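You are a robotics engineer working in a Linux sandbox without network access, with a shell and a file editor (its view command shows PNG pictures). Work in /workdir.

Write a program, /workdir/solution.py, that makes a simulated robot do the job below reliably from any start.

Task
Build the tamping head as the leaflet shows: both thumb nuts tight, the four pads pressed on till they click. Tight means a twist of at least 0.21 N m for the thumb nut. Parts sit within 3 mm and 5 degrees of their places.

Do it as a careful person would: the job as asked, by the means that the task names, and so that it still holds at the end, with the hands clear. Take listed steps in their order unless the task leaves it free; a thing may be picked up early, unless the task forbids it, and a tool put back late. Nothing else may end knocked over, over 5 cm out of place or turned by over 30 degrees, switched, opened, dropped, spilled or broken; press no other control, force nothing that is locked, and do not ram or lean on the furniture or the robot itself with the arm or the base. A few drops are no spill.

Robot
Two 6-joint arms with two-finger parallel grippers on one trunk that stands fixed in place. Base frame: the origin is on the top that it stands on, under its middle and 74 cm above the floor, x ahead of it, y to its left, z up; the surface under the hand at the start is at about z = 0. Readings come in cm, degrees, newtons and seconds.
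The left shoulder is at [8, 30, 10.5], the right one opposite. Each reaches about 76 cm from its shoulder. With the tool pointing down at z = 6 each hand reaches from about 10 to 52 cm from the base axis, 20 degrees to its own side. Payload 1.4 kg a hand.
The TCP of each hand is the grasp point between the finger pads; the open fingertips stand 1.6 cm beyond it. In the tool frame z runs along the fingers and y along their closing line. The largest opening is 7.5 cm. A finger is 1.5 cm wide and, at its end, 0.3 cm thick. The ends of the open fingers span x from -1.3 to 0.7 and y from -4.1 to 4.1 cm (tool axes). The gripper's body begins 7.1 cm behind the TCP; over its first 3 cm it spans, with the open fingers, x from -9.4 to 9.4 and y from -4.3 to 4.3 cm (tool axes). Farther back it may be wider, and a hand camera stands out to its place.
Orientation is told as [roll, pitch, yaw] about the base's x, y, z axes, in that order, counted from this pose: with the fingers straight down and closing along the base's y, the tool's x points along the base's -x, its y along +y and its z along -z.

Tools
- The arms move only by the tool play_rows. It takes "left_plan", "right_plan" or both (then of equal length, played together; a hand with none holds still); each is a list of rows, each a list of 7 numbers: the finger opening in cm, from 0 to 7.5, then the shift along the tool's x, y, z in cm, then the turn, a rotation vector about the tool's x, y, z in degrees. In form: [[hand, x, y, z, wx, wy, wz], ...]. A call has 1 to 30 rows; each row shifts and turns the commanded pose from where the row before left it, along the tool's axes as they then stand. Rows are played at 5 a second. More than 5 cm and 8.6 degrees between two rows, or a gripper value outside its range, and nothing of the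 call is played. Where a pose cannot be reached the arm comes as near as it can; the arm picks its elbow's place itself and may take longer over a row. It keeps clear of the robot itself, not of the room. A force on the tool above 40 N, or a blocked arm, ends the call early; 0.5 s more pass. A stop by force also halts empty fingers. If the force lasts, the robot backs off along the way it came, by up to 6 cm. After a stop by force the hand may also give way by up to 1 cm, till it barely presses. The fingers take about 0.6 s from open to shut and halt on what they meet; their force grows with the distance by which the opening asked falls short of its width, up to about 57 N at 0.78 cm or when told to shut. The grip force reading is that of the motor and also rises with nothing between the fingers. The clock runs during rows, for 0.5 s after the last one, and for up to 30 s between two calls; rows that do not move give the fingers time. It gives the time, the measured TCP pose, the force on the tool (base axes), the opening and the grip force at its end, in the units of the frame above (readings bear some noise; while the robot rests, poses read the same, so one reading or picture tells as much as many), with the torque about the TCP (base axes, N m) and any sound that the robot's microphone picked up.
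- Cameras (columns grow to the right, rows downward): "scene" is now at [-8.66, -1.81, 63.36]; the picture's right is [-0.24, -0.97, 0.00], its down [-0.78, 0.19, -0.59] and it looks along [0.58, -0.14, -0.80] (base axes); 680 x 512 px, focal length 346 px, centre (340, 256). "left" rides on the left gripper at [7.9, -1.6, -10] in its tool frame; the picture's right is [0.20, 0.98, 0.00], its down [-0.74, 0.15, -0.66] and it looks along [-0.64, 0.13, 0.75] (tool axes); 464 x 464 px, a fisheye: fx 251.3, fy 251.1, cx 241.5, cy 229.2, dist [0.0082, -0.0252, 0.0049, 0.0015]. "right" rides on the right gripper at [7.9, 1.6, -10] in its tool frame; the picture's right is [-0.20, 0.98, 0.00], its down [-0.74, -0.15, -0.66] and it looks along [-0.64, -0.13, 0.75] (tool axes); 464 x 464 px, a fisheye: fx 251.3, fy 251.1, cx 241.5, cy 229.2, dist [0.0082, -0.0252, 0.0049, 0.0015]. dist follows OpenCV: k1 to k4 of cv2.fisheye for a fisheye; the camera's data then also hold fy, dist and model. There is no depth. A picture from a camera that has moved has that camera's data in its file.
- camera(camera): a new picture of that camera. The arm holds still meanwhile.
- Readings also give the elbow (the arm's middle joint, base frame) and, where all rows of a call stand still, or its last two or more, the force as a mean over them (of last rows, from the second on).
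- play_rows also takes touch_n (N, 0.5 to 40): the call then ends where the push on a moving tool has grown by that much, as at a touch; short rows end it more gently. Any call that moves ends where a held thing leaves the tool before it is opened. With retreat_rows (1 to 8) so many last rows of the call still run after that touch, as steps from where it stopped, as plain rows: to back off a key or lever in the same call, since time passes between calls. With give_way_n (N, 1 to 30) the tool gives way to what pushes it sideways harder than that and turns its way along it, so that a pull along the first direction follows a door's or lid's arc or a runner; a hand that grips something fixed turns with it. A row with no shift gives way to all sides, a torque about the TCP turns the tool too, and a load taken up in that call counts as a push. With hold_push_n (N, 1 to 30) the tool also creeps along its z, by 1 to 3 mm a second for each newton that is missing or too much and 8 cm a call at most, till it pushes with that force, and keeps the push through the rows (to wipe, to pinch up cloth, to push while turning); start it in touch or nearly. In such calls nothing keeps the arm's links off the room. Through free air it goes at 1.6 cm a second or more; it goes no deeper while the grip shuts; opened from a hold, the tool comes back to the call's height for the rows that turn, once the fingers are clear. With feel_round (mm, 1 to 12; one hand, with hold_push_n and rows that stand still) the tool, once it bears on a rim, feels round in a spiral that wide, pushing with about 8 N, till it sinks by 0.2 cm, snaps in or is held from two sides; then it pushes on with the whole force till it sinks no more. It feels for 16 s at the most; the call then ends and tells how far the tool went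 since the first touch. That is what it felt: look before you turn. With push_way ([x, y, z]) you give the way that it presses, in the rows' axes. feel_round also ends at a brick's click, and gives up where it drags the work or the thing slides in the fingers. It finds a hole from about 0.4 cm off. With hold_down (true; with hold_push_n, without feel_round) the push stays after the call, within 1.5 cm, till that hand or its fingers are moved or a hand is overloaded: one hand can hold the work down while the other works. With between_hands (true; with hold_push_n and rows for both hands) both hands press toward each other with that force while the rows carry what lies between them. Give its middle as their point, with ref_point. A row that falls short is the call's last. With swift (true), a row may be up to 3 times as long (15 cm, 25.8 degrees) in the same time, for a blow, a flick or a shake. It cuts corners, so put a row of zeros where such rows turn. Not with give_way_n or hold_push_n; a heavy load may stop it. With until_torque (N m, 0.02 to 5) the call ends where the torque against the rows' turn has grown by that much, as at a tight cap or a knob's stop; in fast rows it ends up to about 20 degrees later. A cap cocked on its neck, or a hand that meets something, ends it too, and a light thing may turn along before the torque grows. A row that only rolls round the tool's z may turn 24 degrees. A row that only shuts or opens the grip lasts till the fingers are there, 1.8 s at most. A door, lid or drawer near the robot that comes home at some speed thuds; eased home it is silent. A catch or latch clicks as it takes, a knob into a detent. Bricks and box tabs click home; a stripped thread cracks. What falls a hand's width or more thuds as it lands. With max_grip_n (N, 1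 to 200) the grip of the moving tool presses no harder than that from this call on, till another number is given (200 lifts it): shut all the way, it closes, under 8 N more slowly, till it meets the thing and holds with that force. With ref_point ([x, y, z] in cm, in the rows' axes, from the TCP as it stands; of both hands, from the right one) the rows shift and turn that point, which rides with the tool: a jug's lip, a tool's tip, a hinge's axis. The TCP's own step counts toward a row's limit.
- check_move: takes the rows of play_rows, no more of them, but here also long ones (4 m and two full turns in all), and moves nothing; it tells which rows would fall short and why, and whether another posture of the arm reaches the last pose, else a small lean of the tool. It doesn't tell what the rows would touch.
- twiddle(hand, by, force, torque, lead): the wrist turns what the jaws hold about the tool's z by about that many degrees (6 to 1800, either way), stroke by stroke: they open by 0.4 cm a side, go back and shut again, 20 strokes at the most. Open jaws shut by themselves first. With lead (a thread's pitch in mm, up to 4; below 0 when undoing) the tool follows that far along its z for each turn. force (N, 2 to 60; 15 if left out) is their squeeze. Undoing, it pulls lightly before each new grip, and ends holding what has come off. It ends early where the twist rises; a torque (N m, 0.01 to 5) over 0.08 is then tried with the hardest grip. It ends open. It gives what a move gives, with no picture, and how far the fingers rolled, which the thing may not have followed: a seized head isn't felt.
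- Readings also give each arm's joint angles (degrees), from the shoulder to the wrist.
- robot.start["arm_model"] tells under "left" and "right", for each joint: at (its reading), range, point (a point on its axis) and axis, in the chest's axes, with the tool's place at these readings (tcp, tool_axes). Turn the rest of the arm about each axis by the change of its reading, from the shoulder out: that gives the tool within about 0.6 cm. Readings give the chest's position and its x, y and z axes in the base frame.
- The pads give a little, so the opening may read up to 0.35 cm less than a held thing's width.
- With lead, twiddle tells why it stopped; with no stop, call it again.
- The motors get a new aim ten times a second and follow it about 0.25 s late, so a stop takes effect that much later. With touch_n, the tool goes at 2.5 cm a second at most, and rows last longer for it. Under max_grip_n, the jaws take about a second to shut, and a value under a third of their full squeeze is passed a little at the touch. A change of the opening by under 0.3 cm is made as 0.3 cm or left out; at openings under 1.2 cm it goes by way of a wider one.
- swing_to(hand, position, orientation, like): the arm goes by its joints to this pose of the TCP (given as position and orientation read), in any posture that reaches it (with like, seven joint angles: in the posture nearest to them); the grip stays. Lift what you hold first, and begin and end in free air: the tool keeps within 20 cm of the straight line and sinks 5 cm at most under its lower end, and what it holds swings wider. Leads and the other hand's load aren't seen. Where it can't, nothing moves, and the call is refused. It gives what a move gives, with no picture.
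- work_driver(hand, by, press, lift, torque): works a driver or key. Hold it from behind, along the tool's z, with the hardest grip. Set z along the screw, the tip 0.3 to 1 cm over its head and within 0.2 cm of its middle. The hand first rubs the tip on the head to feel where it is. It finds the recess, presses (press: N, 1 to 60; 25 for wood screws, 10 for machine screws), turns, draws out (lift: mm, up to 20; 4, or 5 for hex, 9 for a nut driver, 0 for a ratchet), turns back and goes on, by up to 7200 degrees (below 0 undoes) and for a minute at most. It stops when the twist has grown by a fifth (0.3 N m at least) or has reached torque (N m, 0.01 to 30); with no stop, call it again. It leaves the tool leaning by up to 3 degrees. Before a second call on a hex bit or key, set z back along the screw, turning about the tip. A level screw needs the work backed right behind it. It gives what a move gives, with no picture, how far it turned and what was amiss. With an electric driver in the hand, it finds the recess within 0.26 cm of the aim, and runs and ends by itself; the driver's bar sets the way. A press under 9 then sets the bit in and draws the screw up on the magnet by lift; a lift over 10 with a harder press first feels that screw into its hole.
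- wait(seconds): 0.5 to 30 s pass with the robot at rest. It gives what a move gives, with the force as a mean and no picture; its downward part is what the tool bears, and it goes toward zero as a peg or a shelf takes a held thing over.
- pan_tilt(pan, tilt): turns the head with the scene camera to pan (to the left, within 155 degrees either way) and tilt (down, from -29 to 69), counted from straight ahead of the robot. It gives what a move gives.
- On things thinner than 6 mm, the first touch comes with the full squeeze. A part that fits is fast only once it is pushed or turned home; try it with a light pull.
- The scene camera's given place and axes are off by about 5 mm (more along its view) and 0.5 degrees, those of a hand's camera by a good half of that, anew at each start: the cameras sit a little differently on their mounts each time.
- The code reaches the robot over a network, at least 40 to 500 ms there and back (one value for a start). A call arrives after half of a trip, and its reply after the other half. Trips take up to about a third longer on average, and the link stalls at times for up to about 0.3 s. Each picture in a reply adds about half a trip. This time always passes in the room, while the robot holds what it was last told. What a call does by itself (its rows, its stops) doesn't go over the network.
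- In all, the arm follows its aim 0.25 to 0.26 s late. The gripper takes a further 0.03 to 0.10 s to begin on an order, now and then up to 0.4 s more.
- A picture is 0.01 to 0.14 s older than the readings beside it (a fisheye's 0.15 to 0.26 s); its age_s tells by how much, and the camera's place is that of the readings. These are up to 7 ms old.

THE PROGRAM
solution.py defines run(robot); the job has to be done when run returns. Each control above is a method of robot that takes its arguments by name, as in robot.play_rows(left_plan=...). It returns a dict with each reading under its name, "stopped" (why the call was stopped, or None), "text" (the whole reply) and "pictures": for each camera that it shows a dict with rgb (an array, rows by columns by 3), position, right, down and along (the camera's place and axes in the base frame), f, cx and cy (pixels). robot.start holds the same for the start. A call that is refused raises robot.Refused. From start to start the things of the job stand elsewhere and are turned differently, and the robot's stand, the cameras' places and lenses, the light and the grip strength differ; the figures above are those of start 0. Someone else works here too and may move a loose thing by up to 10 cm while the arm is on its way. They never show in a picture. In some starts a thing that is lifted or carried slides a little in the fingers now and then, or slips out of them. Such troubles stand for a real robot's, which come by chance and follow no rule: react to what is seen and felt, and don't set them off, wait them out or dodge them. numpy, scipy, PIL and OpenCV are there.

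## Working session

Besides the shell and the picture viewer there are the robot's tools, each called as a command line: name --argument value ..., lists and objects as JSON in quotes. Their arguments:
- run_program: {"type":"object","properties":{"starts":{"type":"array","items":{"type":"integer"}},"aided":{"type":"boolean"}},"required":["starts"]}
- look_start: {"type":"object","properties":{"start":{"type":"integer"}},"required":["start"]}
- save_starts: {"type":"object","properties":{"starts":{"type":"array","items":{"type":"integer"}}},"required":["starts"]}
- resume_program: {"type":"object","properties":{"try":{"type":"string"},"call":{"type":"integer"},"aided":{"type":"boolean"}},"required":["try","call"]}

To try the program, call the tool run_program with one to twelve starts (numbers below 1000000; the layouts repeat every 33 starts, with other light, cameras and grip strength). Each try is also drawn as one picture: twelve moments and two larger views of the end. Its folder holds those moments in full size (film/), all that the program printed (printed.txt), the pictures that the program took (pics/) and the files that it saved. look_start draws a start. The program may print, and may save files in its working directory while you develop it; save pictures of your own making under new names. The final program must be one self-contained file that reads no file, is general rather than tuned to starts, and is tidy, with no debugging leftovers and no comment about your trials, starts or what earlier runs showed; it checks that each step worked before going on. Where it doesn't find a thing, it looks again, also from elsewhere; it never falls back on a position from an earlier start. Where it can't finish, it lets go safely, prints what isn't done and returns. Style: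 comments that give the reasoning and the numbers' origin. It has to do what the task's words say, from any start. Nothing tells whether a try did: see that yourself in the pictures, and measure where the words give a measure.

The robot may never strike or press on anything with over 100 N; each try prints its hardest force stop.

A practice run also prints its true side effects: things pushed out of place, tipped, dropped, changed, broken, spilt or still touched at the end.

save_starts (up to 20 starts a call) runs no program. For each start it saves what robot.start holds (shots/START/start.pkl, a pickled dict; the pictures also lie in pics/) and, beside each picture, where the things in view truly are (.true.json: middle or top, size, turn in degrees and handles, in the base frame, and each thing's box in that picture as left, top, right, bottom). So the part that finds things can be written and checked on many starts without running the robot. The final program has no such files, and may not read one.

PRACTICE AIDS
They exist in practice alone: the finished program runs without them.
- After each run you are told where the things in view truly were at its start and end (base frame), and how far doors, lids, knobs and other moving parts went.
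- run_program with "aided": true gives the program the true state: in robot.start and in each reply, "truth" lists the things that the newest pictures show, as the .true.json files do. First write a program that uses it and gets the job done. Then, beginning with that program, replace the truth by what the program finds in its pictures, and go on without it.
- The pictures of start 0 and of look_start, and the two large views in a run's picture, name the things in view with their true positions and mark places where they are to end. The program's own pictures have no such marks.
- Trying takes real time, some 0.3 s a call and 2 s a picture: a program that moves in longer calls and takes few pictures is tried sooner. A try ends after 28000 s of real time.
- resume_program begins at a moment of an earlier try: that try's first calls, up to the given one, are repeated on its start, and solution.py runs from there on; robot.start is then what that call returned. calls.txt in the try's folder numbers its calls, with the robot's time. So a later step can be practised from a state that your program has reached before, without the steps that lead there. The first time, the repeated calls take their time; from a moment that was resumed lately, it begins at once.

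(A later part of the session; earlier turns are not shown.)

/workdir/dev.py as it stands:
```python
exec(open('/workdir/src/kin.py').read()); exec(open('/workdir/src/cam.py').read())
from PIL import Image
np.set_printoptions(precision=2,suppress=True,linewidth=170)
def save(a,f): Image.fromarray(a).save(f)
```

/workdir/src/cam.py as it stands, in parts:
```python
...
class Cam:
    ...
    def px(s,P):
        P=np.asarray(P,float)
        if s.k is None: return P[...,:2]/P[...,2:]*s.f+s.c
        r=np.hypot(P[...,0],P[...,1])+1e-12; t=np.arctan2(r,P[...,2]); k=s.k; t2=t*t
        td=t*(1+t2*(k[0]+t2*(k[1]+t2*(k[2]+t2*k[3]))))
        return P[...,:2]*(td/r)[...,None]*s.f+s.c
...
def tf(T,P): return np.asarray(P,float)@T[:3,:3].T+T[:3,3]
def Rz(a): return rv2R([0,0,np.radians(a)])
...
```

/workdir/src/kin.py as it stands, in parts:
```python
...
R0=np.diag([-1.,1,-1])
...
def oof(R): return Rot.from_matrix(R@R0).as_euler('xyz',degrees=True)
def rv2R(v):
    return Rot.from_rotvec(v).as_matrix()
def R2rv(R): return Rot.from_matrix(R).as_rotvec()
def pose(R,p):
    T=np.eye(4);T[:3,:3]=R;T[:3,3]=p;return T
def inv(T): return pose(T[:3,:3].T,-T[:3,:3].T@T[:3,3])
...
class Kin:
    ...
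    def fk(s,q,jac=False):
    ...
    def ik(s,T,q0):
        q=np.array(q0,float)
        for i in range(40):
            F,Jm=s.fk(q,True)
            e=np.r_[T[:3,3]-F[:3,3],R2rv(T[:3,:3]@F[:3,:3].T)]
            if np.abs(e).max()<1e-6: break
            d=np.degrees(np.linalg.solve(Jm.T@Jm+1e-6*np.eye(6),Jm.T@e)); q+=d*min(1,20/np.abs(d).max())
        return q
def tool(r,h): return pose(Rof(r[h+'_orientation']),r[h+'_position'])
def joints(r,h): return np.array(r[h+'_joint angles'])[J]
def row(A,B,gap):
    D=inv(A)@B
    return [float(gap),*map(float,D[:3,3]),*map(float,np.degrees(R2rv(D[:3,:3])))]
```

View /workdir/v/a.png

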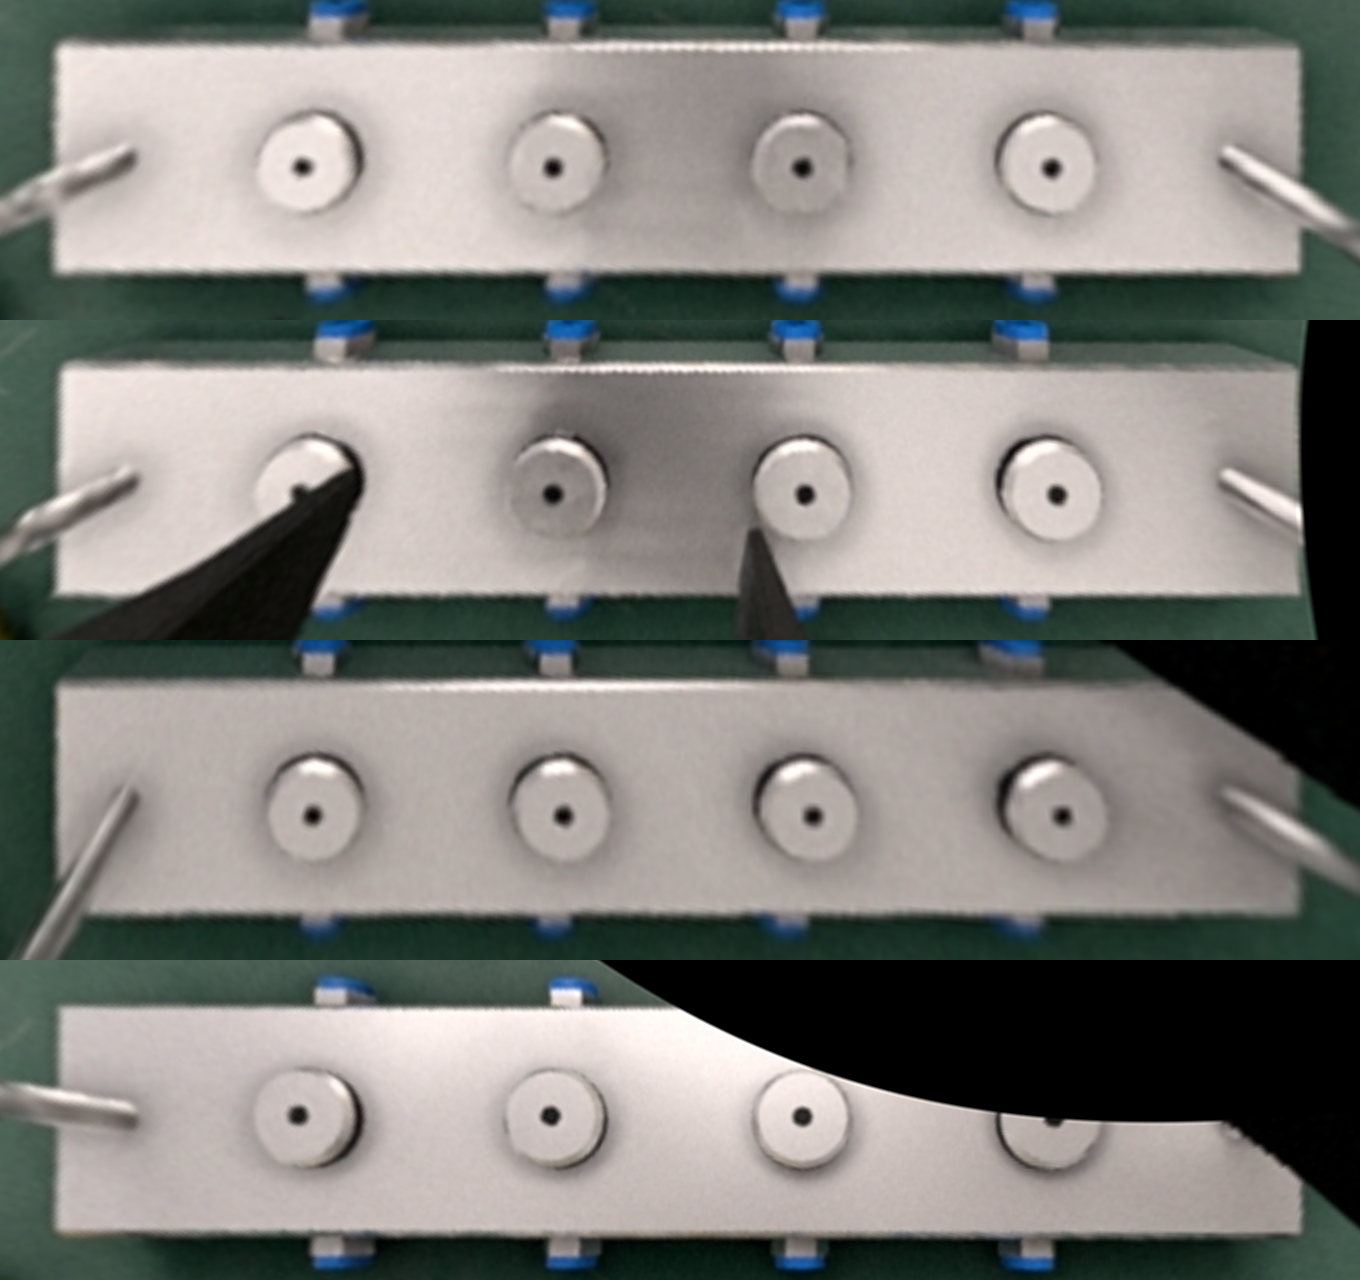

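```bash
cd /workdir; cat > src/arm0.py <<'EOF'
np.set_printoptions(precision=2,suppress=True,linewidth=170)
SH={'left':np.array([6,30.]),'right':np.array([6,-30.])}
def aim(h,p,lean,spin=0,yaw=None):
    d=np.array(p[:2])-SH[h]; az=np.degrees(np.arctan2(d[1],d[0]))
    if yaw is not None: spin=yaw-az
    return pose(Rz(az)@rv2R([0,-np.radians(lean),0])@Rz(spin)@R0,p)
class Arm:
    def __init__(s,robot,h):
        s.robot=robot;s.h=h;s.K=Kin(robot.start,h);s.r=robot.start;s.gap=7.5;s.C=None
        s.q=joints(s.r,h);s.log=[]
    def take(s,r):
        s.r=r;s.T=tool(r,s.h);s.q=s.K.ik(s.T,joints(r,s.h));s.F=np.array(r[s.h+'_contact_force'])
        s.log.append((None if s.C is None else s.c.copy(),s.q.copy(),{k:v for k,v in r.items() if k!='truth'}))
        if r['stopped'] or 'out of reach' in r['text']: print('!!',r['stopped'],[l for l in r['text'].split('\n') if 'hand' in l])
        return r
    def ok(s,T):
        q=s.K.ik(T,s.K.at)
        return np.abs(s.K.fk(q)-T).max()<1e-3 and (q>s.K.rng[:,0]+3).all() and (q<s.K.rng[:,1]-3).all()
    def swing(s,T):
        s.C=T;s.c=s.K.ik(T,s.q)
        return s.take(s.robot.swing_to(hand=s.h,position=list(map(float,T[:3,3])),orientation=list(map(float,oof(T[:3,:3])))))
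    def play(s,qs,**kw):
        rows=[]
        for q in qs:
            T=s.K.fk(q); rows.append(row(s.C,T,s.gap)); s.C=T; s.c=np.array(q)
        for i in range(0,len(rows),30): r=s.take(s.robot.play_rows(**{s.h+'_plan':rows[i:i+30]},**kw))
        return r
    def line(s,T,step=3.5,hold=2):
        A=s.C;rv=R2rv(A[:3,:3].T@T[:3,:3]);d=T[:3,3]-A[:3,3]
        n=int(max(1,np.ceil(np.linalg.norm(d)/step),np.ceil(np.degrees(np.linalg.norm(rv))/(2*step))))
        qs=[];q=s.c
        for i in range(1,n+1):
            q=s.K.ik(pose(A[:3,:3]@rv2R(rv*i/n),A[:3,3]+d*i/n),q);qs.append(q)
        return s.play(qs+[q]*hold)
    def jmove(s,q,hold=2):
        n=1
        while True:
            qs=[s.c+(q-s.c)*i/n for i in range(n+1)];Ts=[s.K.fk(x) for x in qs]
            rr=np.array([row(a,b,0) for a,b in zip(Ts,Ts[1:])])
            if np.linalg.norm(rr[:,1:4],axis=1).max()<4 and np.linalg.norm(rr[:,4:],axis=1).max()<8: break
            n+=1
        return s.play(qs[1:]+[q]*hold)
    def shot(s,tag=None):
        r=s.robot.camera(camera=s.h); p=r['pictures'][s.h]
        SHOTS.append(dict(h=s.h,pic=p,q=s.q.copy(),c=s.c.copy(),T=s.T.copy(),tag=tag,gap=s.r[s.h+'_finger_gap'],truth=r.get('truth')))
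        return p
SHOTS=[]
def park(a):
    sg=1 if a.h=='left' else -1
    return aim(a.h,[22,sg*42,24],30)
def dump(robot,arms):
    pickle.dump(dict(start=robot.start,shots=SHOTS,logs={a.h:a.log for a in arms}),open('log.pkl','wb'))
EOF
cat src/kin.py src/cam.py src/arm0.py - > solution.py <<'EOF'
def run(robot):
    A=[Arm(robot,h) for h in ('left','right')]
    m=[t for t in robot.start['truth'] if t['name']=='air manifold'][0]
    M=pose(Rz(m['yaw']),[*m['centre'][:2],0]); rng=np.random.default_rng(1)
    for a in A:
        a.swing(aim(a.h,[38,SH[a.h][1],17],20)); a.line(park(a))
    robot.camera(camera='scene')
    for a in A:
        n=0
        while n<14:
            p=tf(M,[rng.uniform(-12,12),rng.uniform(-3,3),rng.uniform(14.5,19)])
            lean=rng.uniform(0,35); T=aim(a.h,p,lean,rng.uniform(-60,60))
            if not a.ok(T): continue
            q=a.K.ik(T,a.K.at); a.jmove(q,3); a.shot('a'); n+=1
            if n%2==0:
                for sg in (1,-1):
                    d=sg*np.array([2,-2,-2,2.5,2.5,3]); a.play([q+d/2,q+d,q+d,q+d/2,q,q,q,q]); a.shot(sg)
        a.jmove(a.K.ik(park(a),a.K.at))
    dump(robot,A)
EOF
```

```text
(no output)
```

run_program --starts '[5,10,20,30]' --aided true

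```text
start 5: the program ran to its end; ended at 167 s after 119 calls; force stops 0; side effects: none; picture: runs/006_start5/film.png
truly, at the start (base frame, cm): air manifold middle [32.8, -5.9, 5.0], turned -87.0 degrees; cylinder barrel middle [50.1, 11.9, 2.5], turned 124.0 degrees; piston rod middle [47.7, 27.2, 3.8], turned 111.0 degrees; cylinder barrel middle [24.1, 22.6, 2.5], turned -90.0 degrees; piston rod middle [19.7, 9.9, 3.8], turned -65.0 degrees; cylinder barrel middle [49.8, 0.9, 2.5], turned -157.0 degrees; cylinder barrel middle [32.6, 36.4, 2.5], turned -78.0 degrees; piston rod middle [44.5, -7.6, 3.8], turned -132.0 degrees; guide plate middle [11.0, 2.1, 0.6], turned 101.0 degrees; tamping pad middle [37.8, -28.0, 1.3], turned -148.0 degrees; tamping pad middle [22.0, -14.0, 1.3], turned -124.0 degrees; tamping pad middle [45.8, -17.6, 1.3], turned 103.0 degrees; tamping pad middle [26.8, -25.8, 1.3], turned 14.0 degrees; thumb nut middle [43.7, -0.8, 0.9], turned 53.0 degrees; thumb nut middle [41.8, -42.3, 0.9], turned 35.0 degrees; piston holder middle [41.0, 27.0, 0.8], turned -90.0 degrees
truly, at the end (base frame, cm): air manifold middle [32.8, -5.9, 5.0], turned -87.0 degrees; cylinder barrel middle [50.1, 11.9, 2.5], turned 124.0 degrees; piston rod middle [47.7, 27.2, 3.8], turned 111.0 degrees; cylinder barrel middle [24.1, 22.6, 2.5], turned -90.0 degrees; piston rod middle [19.7, 9.9, 3.8], turned -65.0 degrees; cylinder barrel middle [49.8, 0.9, 2.5], turned -157.0 degrees; piston rod middle [20.3, 38.2, 3.8], turned 124.0 degrees; cylinder barrel middle [32.6, 36.4, 2.5], turned -78.0 degrees; piston rod middle [44.5, -7.6, 3.8], turned -132.0 degrees; guide plate middle [11.0, 2.1, 0.6], turned 101.0 degrees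; tamping pad middle [37.8, -28.0, 1.3], turned -148.0 degrees; tamping pad middle [22.0, -14.0, 1.3], turned -124.0 degrees; tamping pad middle [45.8, -17.6, 1.3], turned 103.0 degrees; tamping pad middle [26.8, -25.8, 1.3], turned 14.0 degrees; thumb nut middle [43.7, -0.8, 0.9], turned 53.0 degrees; thumb nut middle [41.8, -42.3, 0.9], turned 35.0 degrees

start 10: the program ran to its end; ended at 163 s after 119 calls; force stops 0; side effects: none; picture: runs/006_start10/film.png
truly, at the start (base frame, cm): air manifold middle [30.8, -0.5, 5.0], turned -89.0 degrees; cylinder barrel middle [15.9, -0.8, 2.5], turned -9.0 degrees; piston rod middle [42.0, 12.7, 3.8], turned -140.0 degrees; cylinder barrel middle [49.2, 31.0, 2.5], turned 81.0 degrees; piston rod middle [44.2, 7.1, 3.8], turned -93.0 degrees; cylinder barrel middle [9.8, -6.0, 2.5], turned 116.0 degrees; piston rod middle [51.5, -2.3, 3.8], turned 136.0 degrees; cylinder barrel middle [28.8, 34.2, 2.5], turned -18.0 degrees; piston rod middle [12.4, 17.5, 3.8], turned 146.0 degrees; guide plate middle [23.0, -2.0, 0.6], turned -90.0 degrees; tamping pad middle [36.6, -27.7, 1.3], turned -163.0 degrees; tamping pad middle [21.1, -24.1, 1.3], turned -98.0 degrees; tamping pad middle [43.6, -1.2, 1.3], turned 164.0 degrees; tamping pad middle [39.1, -21.0, 1.3], turned 179.0 degrees; thumb nut middle [48.4, -40.1, 0.9], turned -47.0 degrees; thumb nut middle [28.6, -31.8, 0.9], turned 17.0 degrees
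truly, at the end (base frame, cm): air manifold middle [30.8, -0.5, 5.0], turned -89.0 degrees; cylinder barrel middle [15.9, -0.8, 2.5], turned -9.0 degrees; piston rod middle [42.0, 12.7, 3.8], turned -140.0 degrees; cylinder barrel middle [49.2, 31.0, 2.5], turned 81.0 degrees; piston rod middle [44.2, 7.1, 3.8], turned -93.0 degrees; cylinder barrel middle [9.8, -6.0, 2.5], turned 116.0 degrees; piston rod middle [51.5, -2.3, 3.8], turned 136.0 degrees; cylinder barrel middle [28.8, 34.2, 2.5], turned -18.0 degrees; piston rod middle [12.4, 17.5, 3.8], turned 146.0 degrees; guide plate middle [23.0, -2.0, 0.6], turned -90.0 degrees; tamping pad middle [36.6, -27.7, 1.3], turned -163.0 degrees; tamping pad middle [21.1, -24.1, 1.3], turned -98.0 degrees; tamping pad middle [43.6, -1.2, 1.3], turned 164.0 degrees; tamping pad middle [39.1, -21.0, 1.3], turned 179.0 degrees; thumb nut middle [48.4, -40.1, 0.9], turned -47.0 degrees; thumb nut middle [28.6, -31.8, 0.9], turned 17.0 degrees

start 20: the program ran to its end; ended at 170 s after 119 calls; force stops 0; side effects: none; picture: runs/006_start20/film.png
truly, at the start (base frame, cm): air manifold middle [33.5, 0.1, 5.0], turned -92.0 degrees; cylinder barrel middle [8.1, 15.1, 2.5], turned 135.0 degrees; piston rod middle [44.6, 42.8, 3.8], turned -78.0 degrees; cylinder barrel middle [31.7, 31.8, 2.5], turned 87.0 degrees; piston rod middle [34.6, 19.4, 3.8], turned -31.0 degrees; cylinder barrel middle [56.9, 28.6, 2.5], turned 162.0 degrees; piston rod middle [32.6, 25.3, 3.8], turned -101.0 degrees; cylinder barrel middle [46.8, 6.8, 2.5], turned -14.0 degrees; piston rod middle [44.5, 13.3, 3.8], turned 159.0 degrees; guide plate middle [22.8, 22.5, 0.6], turned 82.0 degrees; tamping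 pad middle [54.3, -24.3, 1.3], turned 25.0 degrees; tamping pad middle [49.4, -8.6, 1.3], turned 105.0 degrees; tamping pad middle [31.2, -25.5, 1.3], turned 32.0 degrees; tamping pad middle [41.5, -22.6, 1.3], turned -58.0 degrees; thumb nut middle [46.1, -2.0, 0.9], turned -112.0 degrees; thumb nut middle [23.4, -31.3, 0.9], turned -162.0 degrees
truly, at the end (base frame, cm): air manifold middle [33.5, 0.1, 5.0], turned -92.0 degrees; cylinder barrel middle [8.1, 15.1, 2.5], turned 135.0 degrees; piston rod middle [44.6, 42.8, 3.8], turned -78.0 degrees; cylinder barrel middle [31.7, 31.8, 2.5], turned 87.0 degrees; piston rod middle [34.6, 19.4, 3.8], turned -31.0 degrees; cylinder barrel middle [56.9, 28.6, 2.5], turned 162.0 degrees; piston rod middle [32.6, 25.3, 3.8], turned -101.0 degrees; cylinder barrel middle [46.8, 6.8, 2.5], turned -14.0 degrees; piston rod middle [44.5, 13.3, 3.8], turned 159.0 degrees; guide plate middle [22.8, 22.5, 0.6], turned 82.0 degrees; tamping pad middle [54.3, -24.3, 1.3], turned 25.0 degrees; tamping pad middle [49.4, -8.6, 1.3], turned 105.0 degrees; tamping pad middle [31.2, -25.5, 1.3], turned 32.0 degrees; tamping pad middle [41.5, -22.6, 1.3], turned -58.0 degrees; thumb nut middle [46.1, -2.0, 0.9], turned -112.0 degrees; thumb nut middle [23.4, -31.3, 0.9], turned -162.0 degrees

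start 30: the program ran to its end; ended at 162 s after 119 calls; force stops 0; side effects: none; picture: runs/006_start30/film.png
truly, at the start (base frame, cm): air manifold middle [33.0, -5.2, 5.0], turned -84.0 degrees; cylinder barrel middle [25.6, 40.4, 2.5], turned -86.0 degrees; piston rod middle [31.9, 21.1, 3.8], turned -67.0 degrees; cylinder barrel middle [48.1, 1.1, 2.5], turned -154.0 degrees; piston rod middle [42.9, 1.9, 3.8], turned -88.0 degrees; cylinder barrel middle [32.7, 43.4, 2.5], turned -125.0 degrees; piston rod middle [13.9, 21.0, 3.8], turned -13.0 degrees; cylinder barrel middle [15.8, 12.6, 2.5], turned 16.0 degrees; piston rod middle [7.8, 7.6, 3.8], turned -161.0 degrees; guide plate middle [22.3, 0.5, 0.6], turned -89.0 degrees; tamping pad middle [10.5, -8.1, 1.3], turned 100.0 degrees; tamping pad middle [56.4, -35.8, 1.3], turned -70.0 degrees; tamping pad middle [36.1, -33.0, 1.3], turned -168.0 degrees; tamping pad middle [51.0, -25.5, 1.3], turned -39.0 degrees; thumb nut middle [48.3, -16.3, 0.9], turned -4.0 degrees; thumb nut middle [41.7, -8.9, 0.9], turned 120.0 degrees
truly, at the end (base frame, cm): air manifold middle [33.0, -5.2, 5.0], turned -84.0 degrees; cylinder barrel middle [25.6, 40.4, 2.5], turned -86.0 degrees; piston rod middle [31.9, 21.1, 3.8], turned -67.0 degrees; cylinder barrel middle [48.1, 1.1, 2.5], turned -154.0 degrees; piston rod middle [42.9, 1.9, 3.8], turned -88.0 degrees; cylinder barrel middle [32.7, 43.4, 2.5], turned -125.0 degrees; piston rod middle [13.9, 21.0, 3.8], turned -13.0 degrees; cylinder barrel middle [15.8, 12.6, 2.5], turned 16.0 degrees; piston rod middle [7.8, 7.6, 3.8], turned -161.0 degrees; guide plate middle [22.3, 0.5, 0.6], turned -89.0 degrees; tamping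 pad middle [10.5, -8.1, 1.3], turned 100.0 degrees; tamping pad middle [56.4, -35.8, 1.3], turned -70.0 degrees; tamping pad middle [36.1, -33.0, 1.3], turned -168.0 degrees; tamping pad middle [51.0, -25.5, 1.3], turned -39.0 degrees; thumb nut middle [48.3, -16.3, 0.9], turned -4.0 degrees; thumb nut middle [41.7, -8.9, 0.9], turned 120.0 degrees
```

```bash
cd /workdir
cat > t.py <<'EOF'
from dev import *
rows=[]
for s in [5,10,20,30]:
    D=pickle.load(open(f'runs/006_start{s}/log.pkl','rb'))
    rows.append(np.hstack([D['shots'][i]['pic']['rgb'] for i in (0,9,28,45)]))
save(cv2.resize(np.vstack(rows),None,fx=.8,fy=.8,interpolation=cv2.INTER_AREA),'v/a.png')
EOF
python3 t.py; grep -c '!!' runs/006*/printed.txt
```

```text
runs/006_start10/printed.txt:0
runs/006_start20/printed.txt:0
runs/006_start30/printed.txt:0
runs/006_start5/printed.txt:0
```

View /workdir/v/a.png

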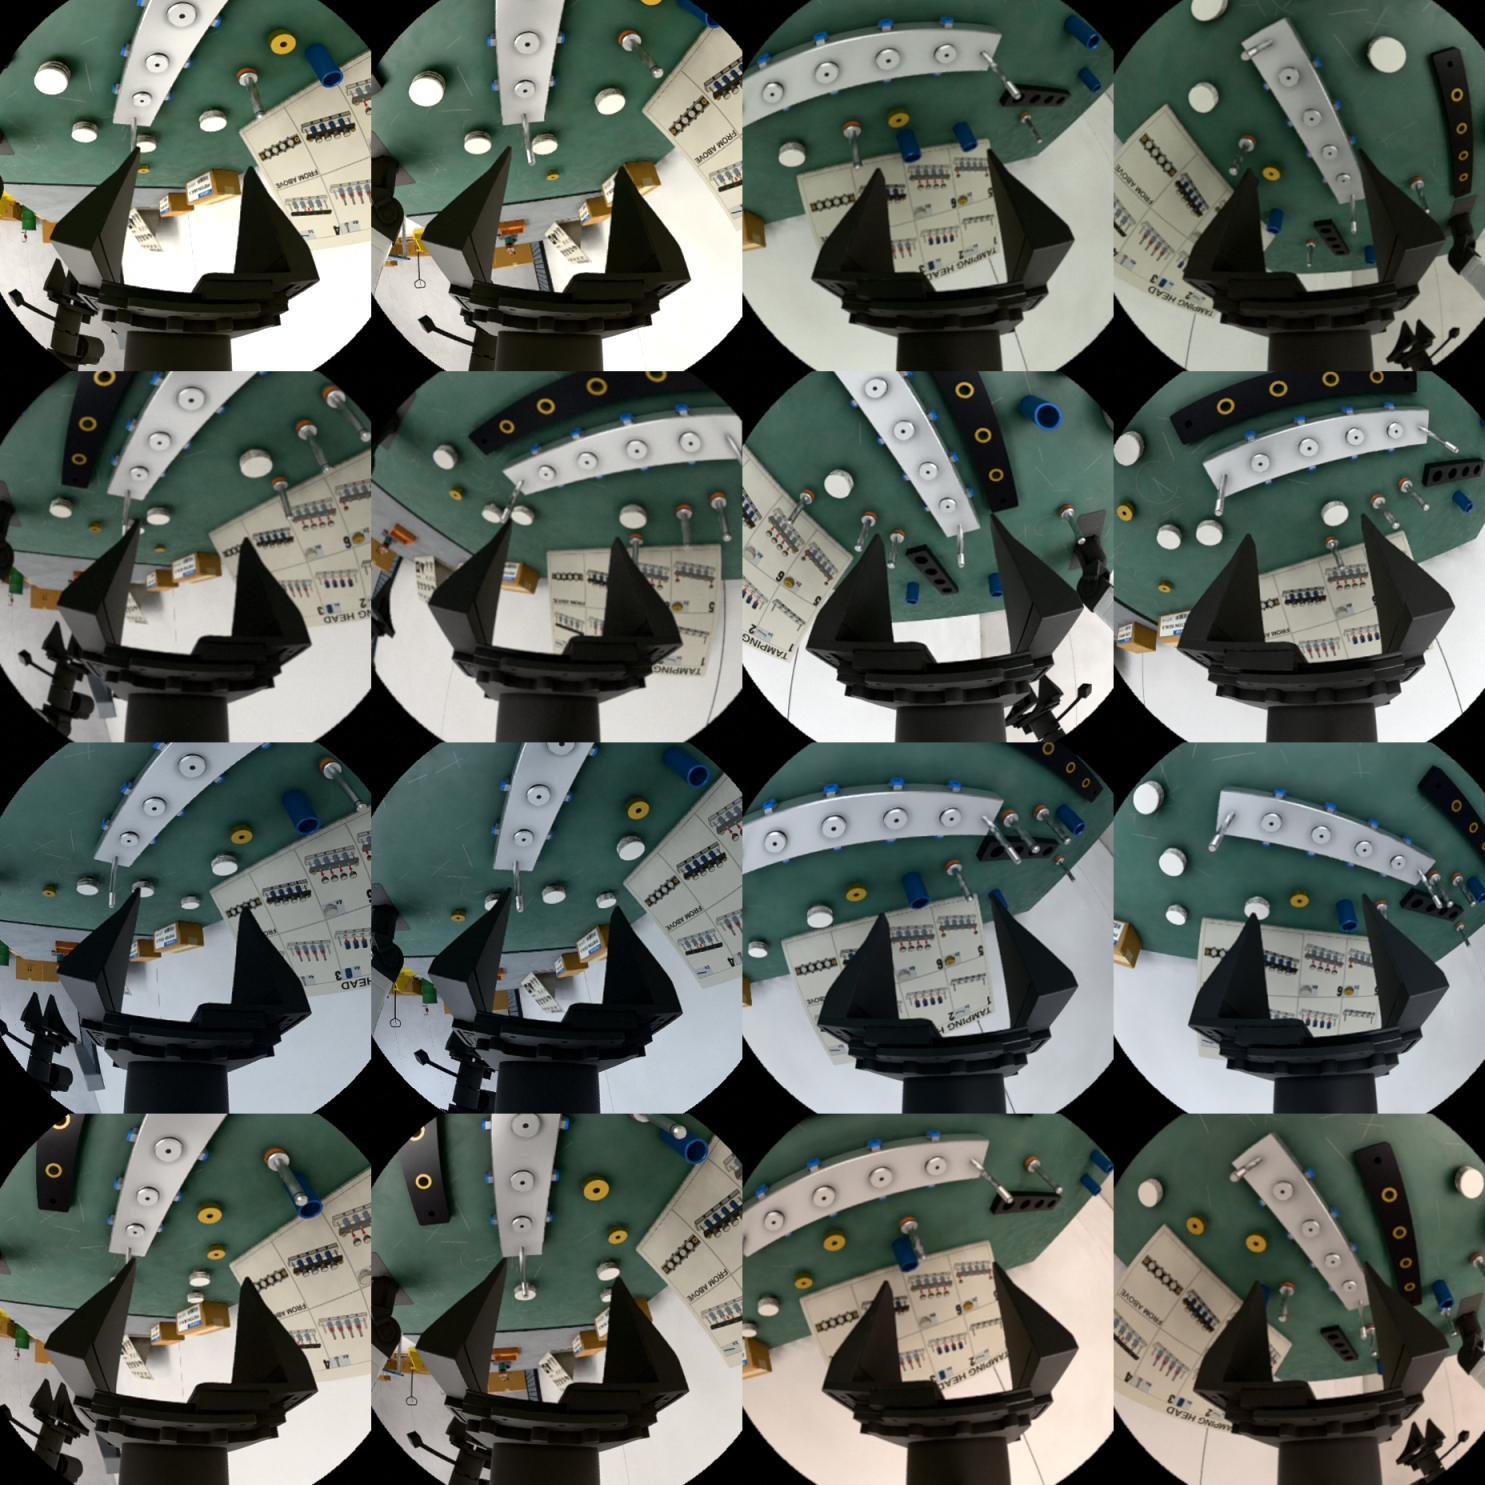

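```bash
cd /workdir; cat > src/fit0.py <<'EOF'
def se3(x): return pose(rv2R(x[3:]),x[:3])
def log3(T): return np.r_[T[:3,3],R2rv(T[:3,:3])]
def balance(rgb):
    im=rgb.astype(np.float32); r,g,b=cv2.split(cv2.blur(im,(5,5))+1)
    mat=(g>1.2*r)&(g>0.95*b)&(g>25)
    return im*(np.array([60,95,78],np.float32)/np.median(im[mat],0))
def probe(img,uv):
    uv=np.asarray(uv,np.float32); sh=uv.shape[:-1]; u=uv.reshape(-1,sh[-1],2)
    return cv2.remap(img,u[...,0],u[...,1],cv2.INTER_LINEAR,borderValue=[np.nan]*4).reshape(sh+img.shape[2:])
def seg(a,b,out,step=0.3):
    a,b=np.array(a,float),np.array(b,float);n=max(2,int(np.linalg.norm(b-a)/step))
    P=a+np.linspace(0,1,n)[:,None]*(b-a);t=(b-a)/np.linalg.norm(b-a)
    return np.c_[P,np.tile(t,(n,1)),np.tile(out,(n,1))]
def ring(c,r,n=24,sg=1):
    a=np.arange(n)*2*np.pi/n;o=np.c_[np.cos(a),np.sin(a),0*a]
    return np.c_[c+r*o,-o[:,1],o[:,0],0*a,sg*o]
def find(c,T,E,w,reach):
    uv=c.px(tf(T,E[:,:3]));t=c.px(tf(T,E[:,:3]+.01*E[:,3:6]))-uv;o=c.px(tf(T,E[:,:3]+.01*E[:,6:9]))-uv
    t/=np.linalg.norm(t,axis=1)[:,None]+1e-12;n=t[:,::-1]*[1,-1];n*=np.sign((n*o).sum(1))[:,None]
    s=np.arange(-reach-1.5,reach+1.51,.5)
    pr=sum(probe(c.img,uv[:,None]+s[:,None]*n[:,None]+k*t[:,None]) for k in (-.8,0,.8))/3
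    v=(pr*w[:,None]).sum(-1);g=np.nan_to_num(v[:,:-4]-v[:,4:]);s=s[2:-2]
    pk=(g[:,1:-1]>=g[:,:-2])&(g[:,1:-1]>g[:,2:])
    i=np.argmax(g[:,1:-1]*pk*np.exp(-.5*(s[1:-1]/reach)**2),1)+1;k=np.arange(len(i))
    a,b,d=g[k,i-1],g[k,i],g[k,i+1]
    off=s[i]+.25*(a-d)/np.minimum(a-2*b+d,-1e-6)
    return uv+off[:,None]*n,n,b*pk[k,i-1]
def fit(c,T0,model,sig,reaches=(6,4,3,2,2),dbg=False):
    T=T0.copy();L=np.diag(1/np.array(sig)**2)
    for reach in reaches:
        E,w=model(T);uv,n,st=find(c,T,E,w,reach);ok=st>1;E,uv,n,st=E[ok],uv[ok],n[ok],st[ok]
        for it in range(4):
            p=c.px(tf(T,E[:,:3]));r=((uv-p)*n).sum(1)
            Jm=np.stack([((c.px(tf(T@se3(d),E[:,:3]))-p)*n).sum(1)/1e-4 for d in np.eye(6)*1e-4],1)
            W=np.minimum(st/2,1)/(1+(r/(reach*.25))**2)**(1 if it<2 else 2)/.5**2
            H=Jm.T@(Jm*W[:,None]);T=T@se3(np.linalg.solve(H+L,Jm.T@(W*r)-L@log3(inv(T0)@T)))
    return T,H,(E,uv,n,r,W)
G=dict(w=2.8,H=2.4,hs=3.0,pitch=6.0,L=15.5)
def manifold_model(T):
    w,H,L=G['w'],G['H'],G['L']
    E=[seg([-L+.2,s*w,H],[L-.2,s*w,H],[0,s,0]) for s in (1,-1)]+[seg([s*L,-w+.2,H],[s*L,w-.2,H],[s,0,0],.2) for s in (1,-1)]
    E+=[ring([(i-1.5)*G['pitch'],0,G['hs']],.21,12,-1) for i in range(4)]
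    E=np.vstack(E);return E,np.tile([1/25,0,0],(len(E),1))
def coarse(c,T,span=3,turns=np.arange(-9,9.1,1.5)):
    ppc=5;best=(-1e9,)
    x=np.arange(-17-span,17+span+.01,1/ppc);y=np.arange(-4.4-span,4.4+span+.01,1/ppc);X,Y=np.meshgrid(x,y);P=np.stack([X,Y,0*X+G['H']],-1)
    k=span*ppc;Xi,Yi=X[k:-k,k:-k],Y[k:-k,k:-k];d=np.maximum(abs(Xi)-15.5,abs(Yi)-2.8)
    tp=np.where(d<0,(d>-1)*1.,-1.*(d<1))*np.where(abs(Xi)>14.5,3,1)
    for a in turns:
        Ta=T@pose(Rz(a),[0,0,0]);v=np.nan_to_num(np.clip((probe(c.img,c.px(tf(Ta,P)))[...,0]-90)/30,-1,1))
        m=cv2.matchTemplate(v.astype(np.float32),tp.astype(np.float32),cv2.TM_CCORR);j,i=np.unravel_index(m.argmax(),m.shape)
        if m.max()>best[0]: best=(m.max(),Ta@pose(np.eye(3),[i/ppc-span,j/ppc-span,0]))
    return best[1]
def draw(c,T,dbg,sc=2):
    im=cv2.resize(c.rgb,None,fx=sc,fy=sc,interpolation=cv2.INTER_CUBIC);E,uv,n,r,W=dbg
    for p,w in zip(c.px(tf(T,E[:,:3])),W): cv2.circle(im,tuple(np.int32((p+.5)*sc*16-8)),12,(255,0,0) if w<1 else (255,255,0),-1,cv2.LINE_AA,4)
    return im
EOF
sed -i "s#exec(open('/workdir/src/cam.py').read())#exec(open('/workdir/src/cam.py').read()); exec(open('/workdir/src/fit0.py').read())#" dev.py
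cat > t.py <<'EOF'
from dev import *
from scipy.optimize import least_squares
OUT={};ALL=[]
for s in [5,10,20,30]:
    D=pickle.load(open(f'runs/006_start{s}/log.pkl','rb'))
    m=[t for t in D['start']['truth'] if t['name']=='air manifold'][0]
    M=pose(Rz(m['yaw']),[*m['centre'][:2],0]);o=[]
    for sh in D['shots']:
        c=Cam(sh['pic']);c.img=balance(c.rgb);T=coarse(c,inv(c.T)@M)
        T,H,dbg=fit(c,T,manifold_model,[1,1,1,.05,.05,.05]);good=dbg[4]>1
        o.append(dict(h=sh['h'],q=sh['q'],c=sh['c'],Tt=sh['T'],Tc=c.T,T=T,H=H,n=good.sum(),tag=sh['tag'],dbg=dbg,cam=c))
    print(s,[x['n'] for x in o]); print(np.median([np.median(abs(x['dbg'][3])) for x in o]))
    ALL+=o[::3]
    OUT[s]=dict(M=M,o=[{k:v for k,v in x.items() if k not in('cam','dbg')} for x in o],start=D['start'])
pickle.dump(OUT,open('fits.pkl','wb'))
save(np.hstack([draw(x['cam'],x['T'],x['dbg'])[:480] for x in (ALL[3],ALL[33])]),'v/a.png')
# geometry: widths, heights, pitch, pixel bias
A=np.zeros((7,7));b=np.zeros(7)
for x in ALL:
    E,uv,n,r,W=x['dbg'];c=x['cam'];T=x['T'];P=E[:,:3];p=c.px(tf(T,P));hole=P[:,2]>2.9;side=(~hole)&(abs(P[:,1])>2.79)
    f=lambda Q:((c.px(Q)-p)*n).sum(1)/1e-4
    Jp=np.stack([f(tf(T@se3(d),P)) for d in np.eye(6)*1e-4],1)
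    ey=inv(T)[:3,3];near=((ey-P)*E[:,6:9]).sum(1)>0
    Jg=np.stack([f(tf(T,P+1e-4*E[:,6:9]*side[:,None])),f(tf(T,P+1e-4*hole[:,None]*[0,0,1])),f(tf(T,P+1e-4*hole[:,None]*np.round(P[:,:1]/3)/2*[1,0,0])),f(tf(T,P-1e-4*E[:,6:9]*hole[:,None])),1.*~hole,1.*hole,1.*(~hole&near)],1)
    Jm=np.c_[Jp,Jg];H=Jm.T@(Jm*W[:,None]);g=Jm.T@(W*r);S=H[6:,:6]@np.linalg.inv(H[:6,:6]+np.eye(6))
    A+=H[6:,6:]-S@H[:6,6:];b+=g[6:]-S@g[:6]
np.set_printoptions(precision=3)
print('dw dhs dpitch dr bias holebias nearbias',np.linalg.solve(A,b),np.sqrt(np.diag(np.linalg.inv(A))))
EOF
time python3 t.py
```

```text
5 [np.int64(141), np.int64(209), np.int64(212), np.int64(198), np.int64(120), np.int64(155), np.int64(157), np.int64(147), np.int64(198), np.int64(139), np.int64(139), np.int64(135), np.int64(214), np.int64(217), np.int64(227), np.int64(222), np.int64(229), np.int64(252), np.int64(252), np.int64(250), np.int64(244), np.int64(192), np.int64(187), np.int64(177), np.int64(222), np.int64(194), np.int64(199), np.int64(191), np.int64(175), np.int64(141), np.int64(145), np.int64(139), np.int64(148), np.int64(213), np.int64(215), np.int64(202), np.int64(197), np.int64(135), np.int64(135), np.int64(123), np.int64(180), np.int64(184), np.int64(182), np.int64(176), np.int64(163), np.int64(185), np.int64(180), np.int64(188), np.int64(157), np.int64(180), np.int64(239), np.int64(225), np.int64(186), np.int64(186), np.int64(194), np.int64(192)]
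0.18974618366157503
10 [np.int64(165), np.int64(164), np.int64(177), np.int64(181), np.int64(125), np.int64(208), np.int64(198), np.int64(204), np.int64(171), np.int64(194), np.int64(209), np.int64(204), np.int64(114), np.int64(126), np.int64(126), np.int64(138), np.int64(165), np.int64(223), np.int64(209), np.int64(215), np.int64(214), np.int64(231), np.int64(231), np.int64(239), np.int64(196), np.int64(226), np.int64(225), np.int64(184), np.int64(212), np.int64(192), np.int64(199), np.int64(193), np.int64(169), np.int64(142), np.int64(144), np.int64(148), np.int64(112), np.int64(235), np.int64(222), np.int64(227), np.int64(198), np.int64(137), np.int64(131), np.int64(152), np.int64(229), np.int64(207), np.int64(221), np.int64(179), np.int64(242), np.int64(209), np.int64(220), np.int64(200), np.int64(141), np.int64(216), np.int64(228), np.int64(218)]
0.2039528140347147
20 [np.int64(117), np.int64(142), np.int64(129), np.int64(136), np.int64(144), np.int64(194), np.int64(194), np.int64(194), np.int64(221), np.int64(150), np.int64(140), np.int64(139), np.int64(232), np.int64(224), np.int64(224), np.int64(224), np.int64(218), np.int64(236), np.int64(250), np.int64(233), np.int64(171), np.int64(254), np.int64(247), np.int64(256), np.int64(231), np.int64(215), np.int64(208), np.int64(192), np.int64(184), np.int64(145), np.int64(124), np.int64(153), np.int64(141), np.int64(119), np.int64(126), np.int64(136), np.int64(197), np.int64(197), np.int64(223), np.int64(207), np.int64(196), np.int64(214), np.int64(196), np.int64(194), np.int64(156), np.int64(189), np.int64(218), np.int64(221), np.int64(197), np.int64(176), np.int64(176), np.int64(179), np.int64(136), np.int64(172), np.int64(176), np.int64(164)]
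0.17737988259651588
30 [np.int64(179), np.int64(217), np.int64(226), np.int64(216), np.int64(142), np.int64(163), np.int64(171), np.int64(163), np.int64(181), np.int64(165), np.int64(166), np.int64(147), np.int64(166), np.int64(183), np.int64(192), np.int64(192), np.int64(195), np.int64(258), np.int64(248), np.int64(255), np.int64(206), np.int64(172), np.int64(175), np.int64(171), np.int64(193), np.int64(240), np.int64(224), np.int64(172), np.int64(180), np.int64(151), np.int64(158), np.int64(155), np.int64(168), np.int64(224), np.int64(221), np.int64(223), np.int64(209), np.int64(148), np.int64(140), np.int64(141), np.int64(212), np.int64(223), np.int64(227), np.int64(220), np.int64(175), np.int64(178), np.int64(177), np.int64(185), np.int64(189), np.int64(210), np.int64(227), np.int64(218), np.int64(200), np.int64(193), np.int64(190), np.int64(183)]
0.17513885044694005
dw dhs dpitch dr bias holebias nearbias [ 0.077  0.058 -0.023 -0.017 -0.468 -0.095  0.002] [0.008 0.011 0.005 0.008 0.085 0.07  0.073]
real	0m8.598s
user	0m8.259s
sys	0m0.504s
```

View /workdir/v/a.png

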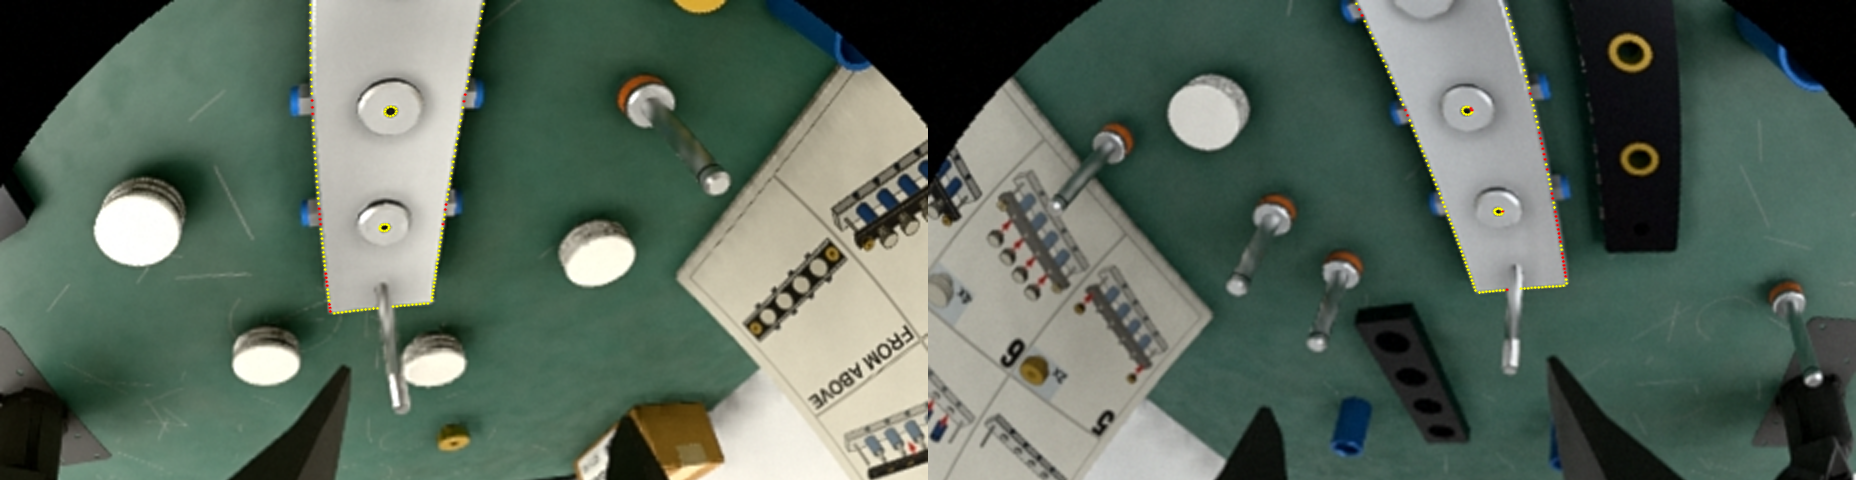

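```bash
cd /workdir; sed -i "s/G=dict(w=2.8,H=2.4,hs=3.0/G=dict(w=2.83,H=2.4,hs=3.05/" src/fit0.py; python3 t.py | tail -1; cat > t2.py <<'EOF'
from dev import *
from scipy.optimize import least_squares
OUT=pickle.load(open('fits.pkl','rb'))
def grav(K,q):
    T,Jm=K.fk(q,True);A=Jm[3:].T
    # joint points
    Ts=np.eye(4);P=[]
    for i in range(6):
        P.append(Ts[:3,:3]@K.pt[i]+Ts[:3,3]);R=rv2R(K.ax[i]*np.radians(q[i]-K.at[i])); Ts=Ts@pose(R,K.pt[i]-R@K.pt[i])
    m=[(1,1.2,(P[1]+P[2])/2),(2,1.0,(P[2]+P[3])/2),(3,.45,(P[3]+P[4])/2),(4,.4,P[5]),(5,.7,tf(T,[-3.5,0,-8]))]
    return np.array([sum(A[j]@np.cross((p-P[j])/100,[0,0,-9.8*w]) for l,w,p in m if l>=j) for j in range(6)])
for s,D in OUT.items():
  for h in ('left','right'):
    K=Kin(D['start'],h);o=[x for x in D['o'] if x['h']==h]
    X=inv(o[0]['Tt'])@o[0]['Tc'];Gr=np.array([grav(K,x['q']) for x in o]);Sg=np.array([np.clip((x['c']-x['q'])/.3,-1,1) for x in o])
    Ws=[np.linalg.cholesky(np.linalg.inv(np.linalg.inv(x['H']+np.eye(6))+np.diag([.02,.02,.02,.001,.001,.001])**2)).T for x in o]
    def err(p):
        M=D['M']@pose(Rz(p[26]),[p[24],p[25],p[27]])
        return [log3(inv(x['T'])@inv(K.fk(x['q']+p[:6]+p[6:12]*g+p[12:18]*sg)@X@se3(p[18:24]))@M) for x,g,sg in zip(o,Gr,Sg)]
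    for name,sig in [('off',np.r_[[3]*6,[1e-4]*12]),('all',np.r_[[3]*6,[1]*12])]:
        sig=np.r_[sig,[.27]*3,[.005]*3,.04,.04,.3,.05]
        f=lambda p:np.r_[np.concatenate([W@e for W,e in zip(Ws,err(p))])/2,p/sig]
        r=least_squares(f,np.zeros(28),x_scale=sig,loss='soft_l1');p=r.x
        e=np.array(err(p));print(s,h,name,'chi %.2f'%np.std(r.fun[:-28]*2),'pos',e[:,:3].std(0),'rot',np.degrees(e[:,3:].std(0)))
    print('   off',p[:6],'comp',p[6:12],'back',p[12:18],'\n   mount',p[18:21],np.degrees(p[21:24]),'M',p[24:])
print(Gr.mean(0),Gr.std(0))
EOF
time python3 t2.py
```

```text
dw dhs dpitch dr bias holebias nearbias [ 0.058  0.031 -0.018 -0.014 -0.404 -0.072 -0.007] [0.007 0.009 0.005 0.007 0.08  0.063 0.067]
5 left off chi 2.76 pos [0.09 0.09 0.11] rot [0.46 0.24 0.25]
5 left all chi 1.61 pos [0.05 0.05 0.07] rot [0.5  0.28 0.15]
   off [ 1.08 -2.   -0.51 -2.46  0.24 -0.57] comp [ 0.    0.16  0.31 -0.4   0.2   1.16] back [-0.15 -0.05 -0.04 -0.06 -0.1  -0.08] 
   mount [-0.24  0.05  0.37] [0.08 0.15 0.22] M [ 0.09  0.04 -0.22  0.02]
5 right off chi 7.02 pos [0.49 0.22 0.38] rot [2.72 0.64 0.35]
5 right all chi 6.90 pos [0.49 0.23 0.4 ] rot [2.74 0.61 0.32]
   off [-0.02  4.06 -0.91  1.36  0.65 -2.94] comp [ 0.   -0.23 -0.22 -0.22 -0.27 -0.43] back [-0.19 -0.1  -0.02 -0.01 -0.11 -0.05] 
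   mount [ 0.1  -0.15 -0.26] [-0.23 -0.03 -0.09] M [ 0.02 -0.02  0.1  -0.  ]
10 left off chi 3.94 pos [0.32 0.14 0.21] rot [1.19 0.28 0.18]
10 left all chi 3.65 pos [0.32 0.13 0.2 ] rot [1.17 0.33 0.13]
   off [-0.18 -1.91  0.46 -1.35 -1.63  1.59] comp [-0.    0.14  0.09  0.01  0.29  0.14] back [-0.16 -0.04 -0.01 -0.   -0.07 -0.04] 
   mount [-0.18  0.11 -0.09] [0.15 0.57 0.56] M [ 0.19  0.05 -0.    0.01]
10 right off chi 6.01 pos [0.43 0.16 0.31] rot [2.33 0.94 0.44]
10 right all chi 5.81 pos [0.44 0.16 0.29] rot [2.41 0.86 0.4 ]
   off [-1.84  2.92  1.58  1.04 -1.11  3.31] comp [-0.   -0.13 -0.32 -0.22  0.76 -0.15] back [-0.12 -0.06 -0.02 -0.02 -0.05 -0.03] 
   mount [ 0.12  0.3  -0.06] [-0.6  -0.35 -0.27] M [ 0.01 -0.02 -1.54 -0.  ]
20 left off chi 6.54 pos [0.46 0.14 0.22] rot [1.36 0.73 0.28]
20 left all chi 6.22 pos [0.45 0.15 0.22] rot [1.39 0.73 0.24]
   off [ 1.04 -2.88 -0.39 -1.26  1.06  2.68] comp [-0.    0.18  0.22  0.28  0.06  0.77] back [-0.18 -0.05 -0.03 -0.03 -0.11 -0.1 ] 
   mount [0.08 0.15 0.06] [ 0.39  0.06 -0.  ] M [0.11 0.11 0.   0.01]
20 right off chi 9.35 pos [0.54 0.34 0.5 ] rot [3.86 1.02 0.58]
20 right all chi 8.83 pos [0.53 0.32 0.41] rot [3.87 1.02 0.52]
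   off [-0.57  2.12  5.01  0.78 -0.11  0.92] comp [-0.    0.01 -1.15  0.56 -5.39 -4.39] back [-0.15 -0.07 -0.09 -0.07  0.03 -0.04] 
   mount [-0.01 -0.22 -0.43] [-0.62 -0.68 -0.35] M [ 0.02 -0.03 -0.73 -0.02]
30 left off chi 8.33 pos [0.48 0.29 0.5 ] rot [3.26 0.53 0.29]
30 left all chi 7.30 pos [0.47 0.25 0.44] rot [3.23 0.45 0.22]
   off [-1.61 -1.69  5.96 -1.19 -1.7   0.24] comp [ -0.     0.18  -0.54  -0.16 -10.3   -0.56] back [-0.19  0.01 -0.07 -0.05 -0.04 -0.06] 
   mount [-0.17  1.25  0.08] [0.94 0.6  0.61] M [ 0.01 -0.    0.75  0.01]
30 right off chi 2.45 pos [0.1  0.05 0.11] rot [0.54 0.55 0.33]
30 right all chi 1.70 pos [0.06 0.06 0.1 ] rot [0.51 0.51 0.32]
   off [ 0.04  1.86 -0.26 -0.51 -0.7   0.43] comp [-0.   -0.04 -0.06 -0.39  1.12  0.44] back [-0.17 -0.06 -0.04 -0.03 -0.13 -0.07] 
   mount [-0.37  0.11 -0.81] [-0.34  0.02  0.1 ] M [-0.03  0.07 -0.01 -0.01]
[ 0.    6.74  5.61  0.63  0.01 -0.  ] [0.   1.21 0.27 0.23 0.04 0.01]
real	0m25.815s
user	0m25.967s
sys	0m0.048s
```

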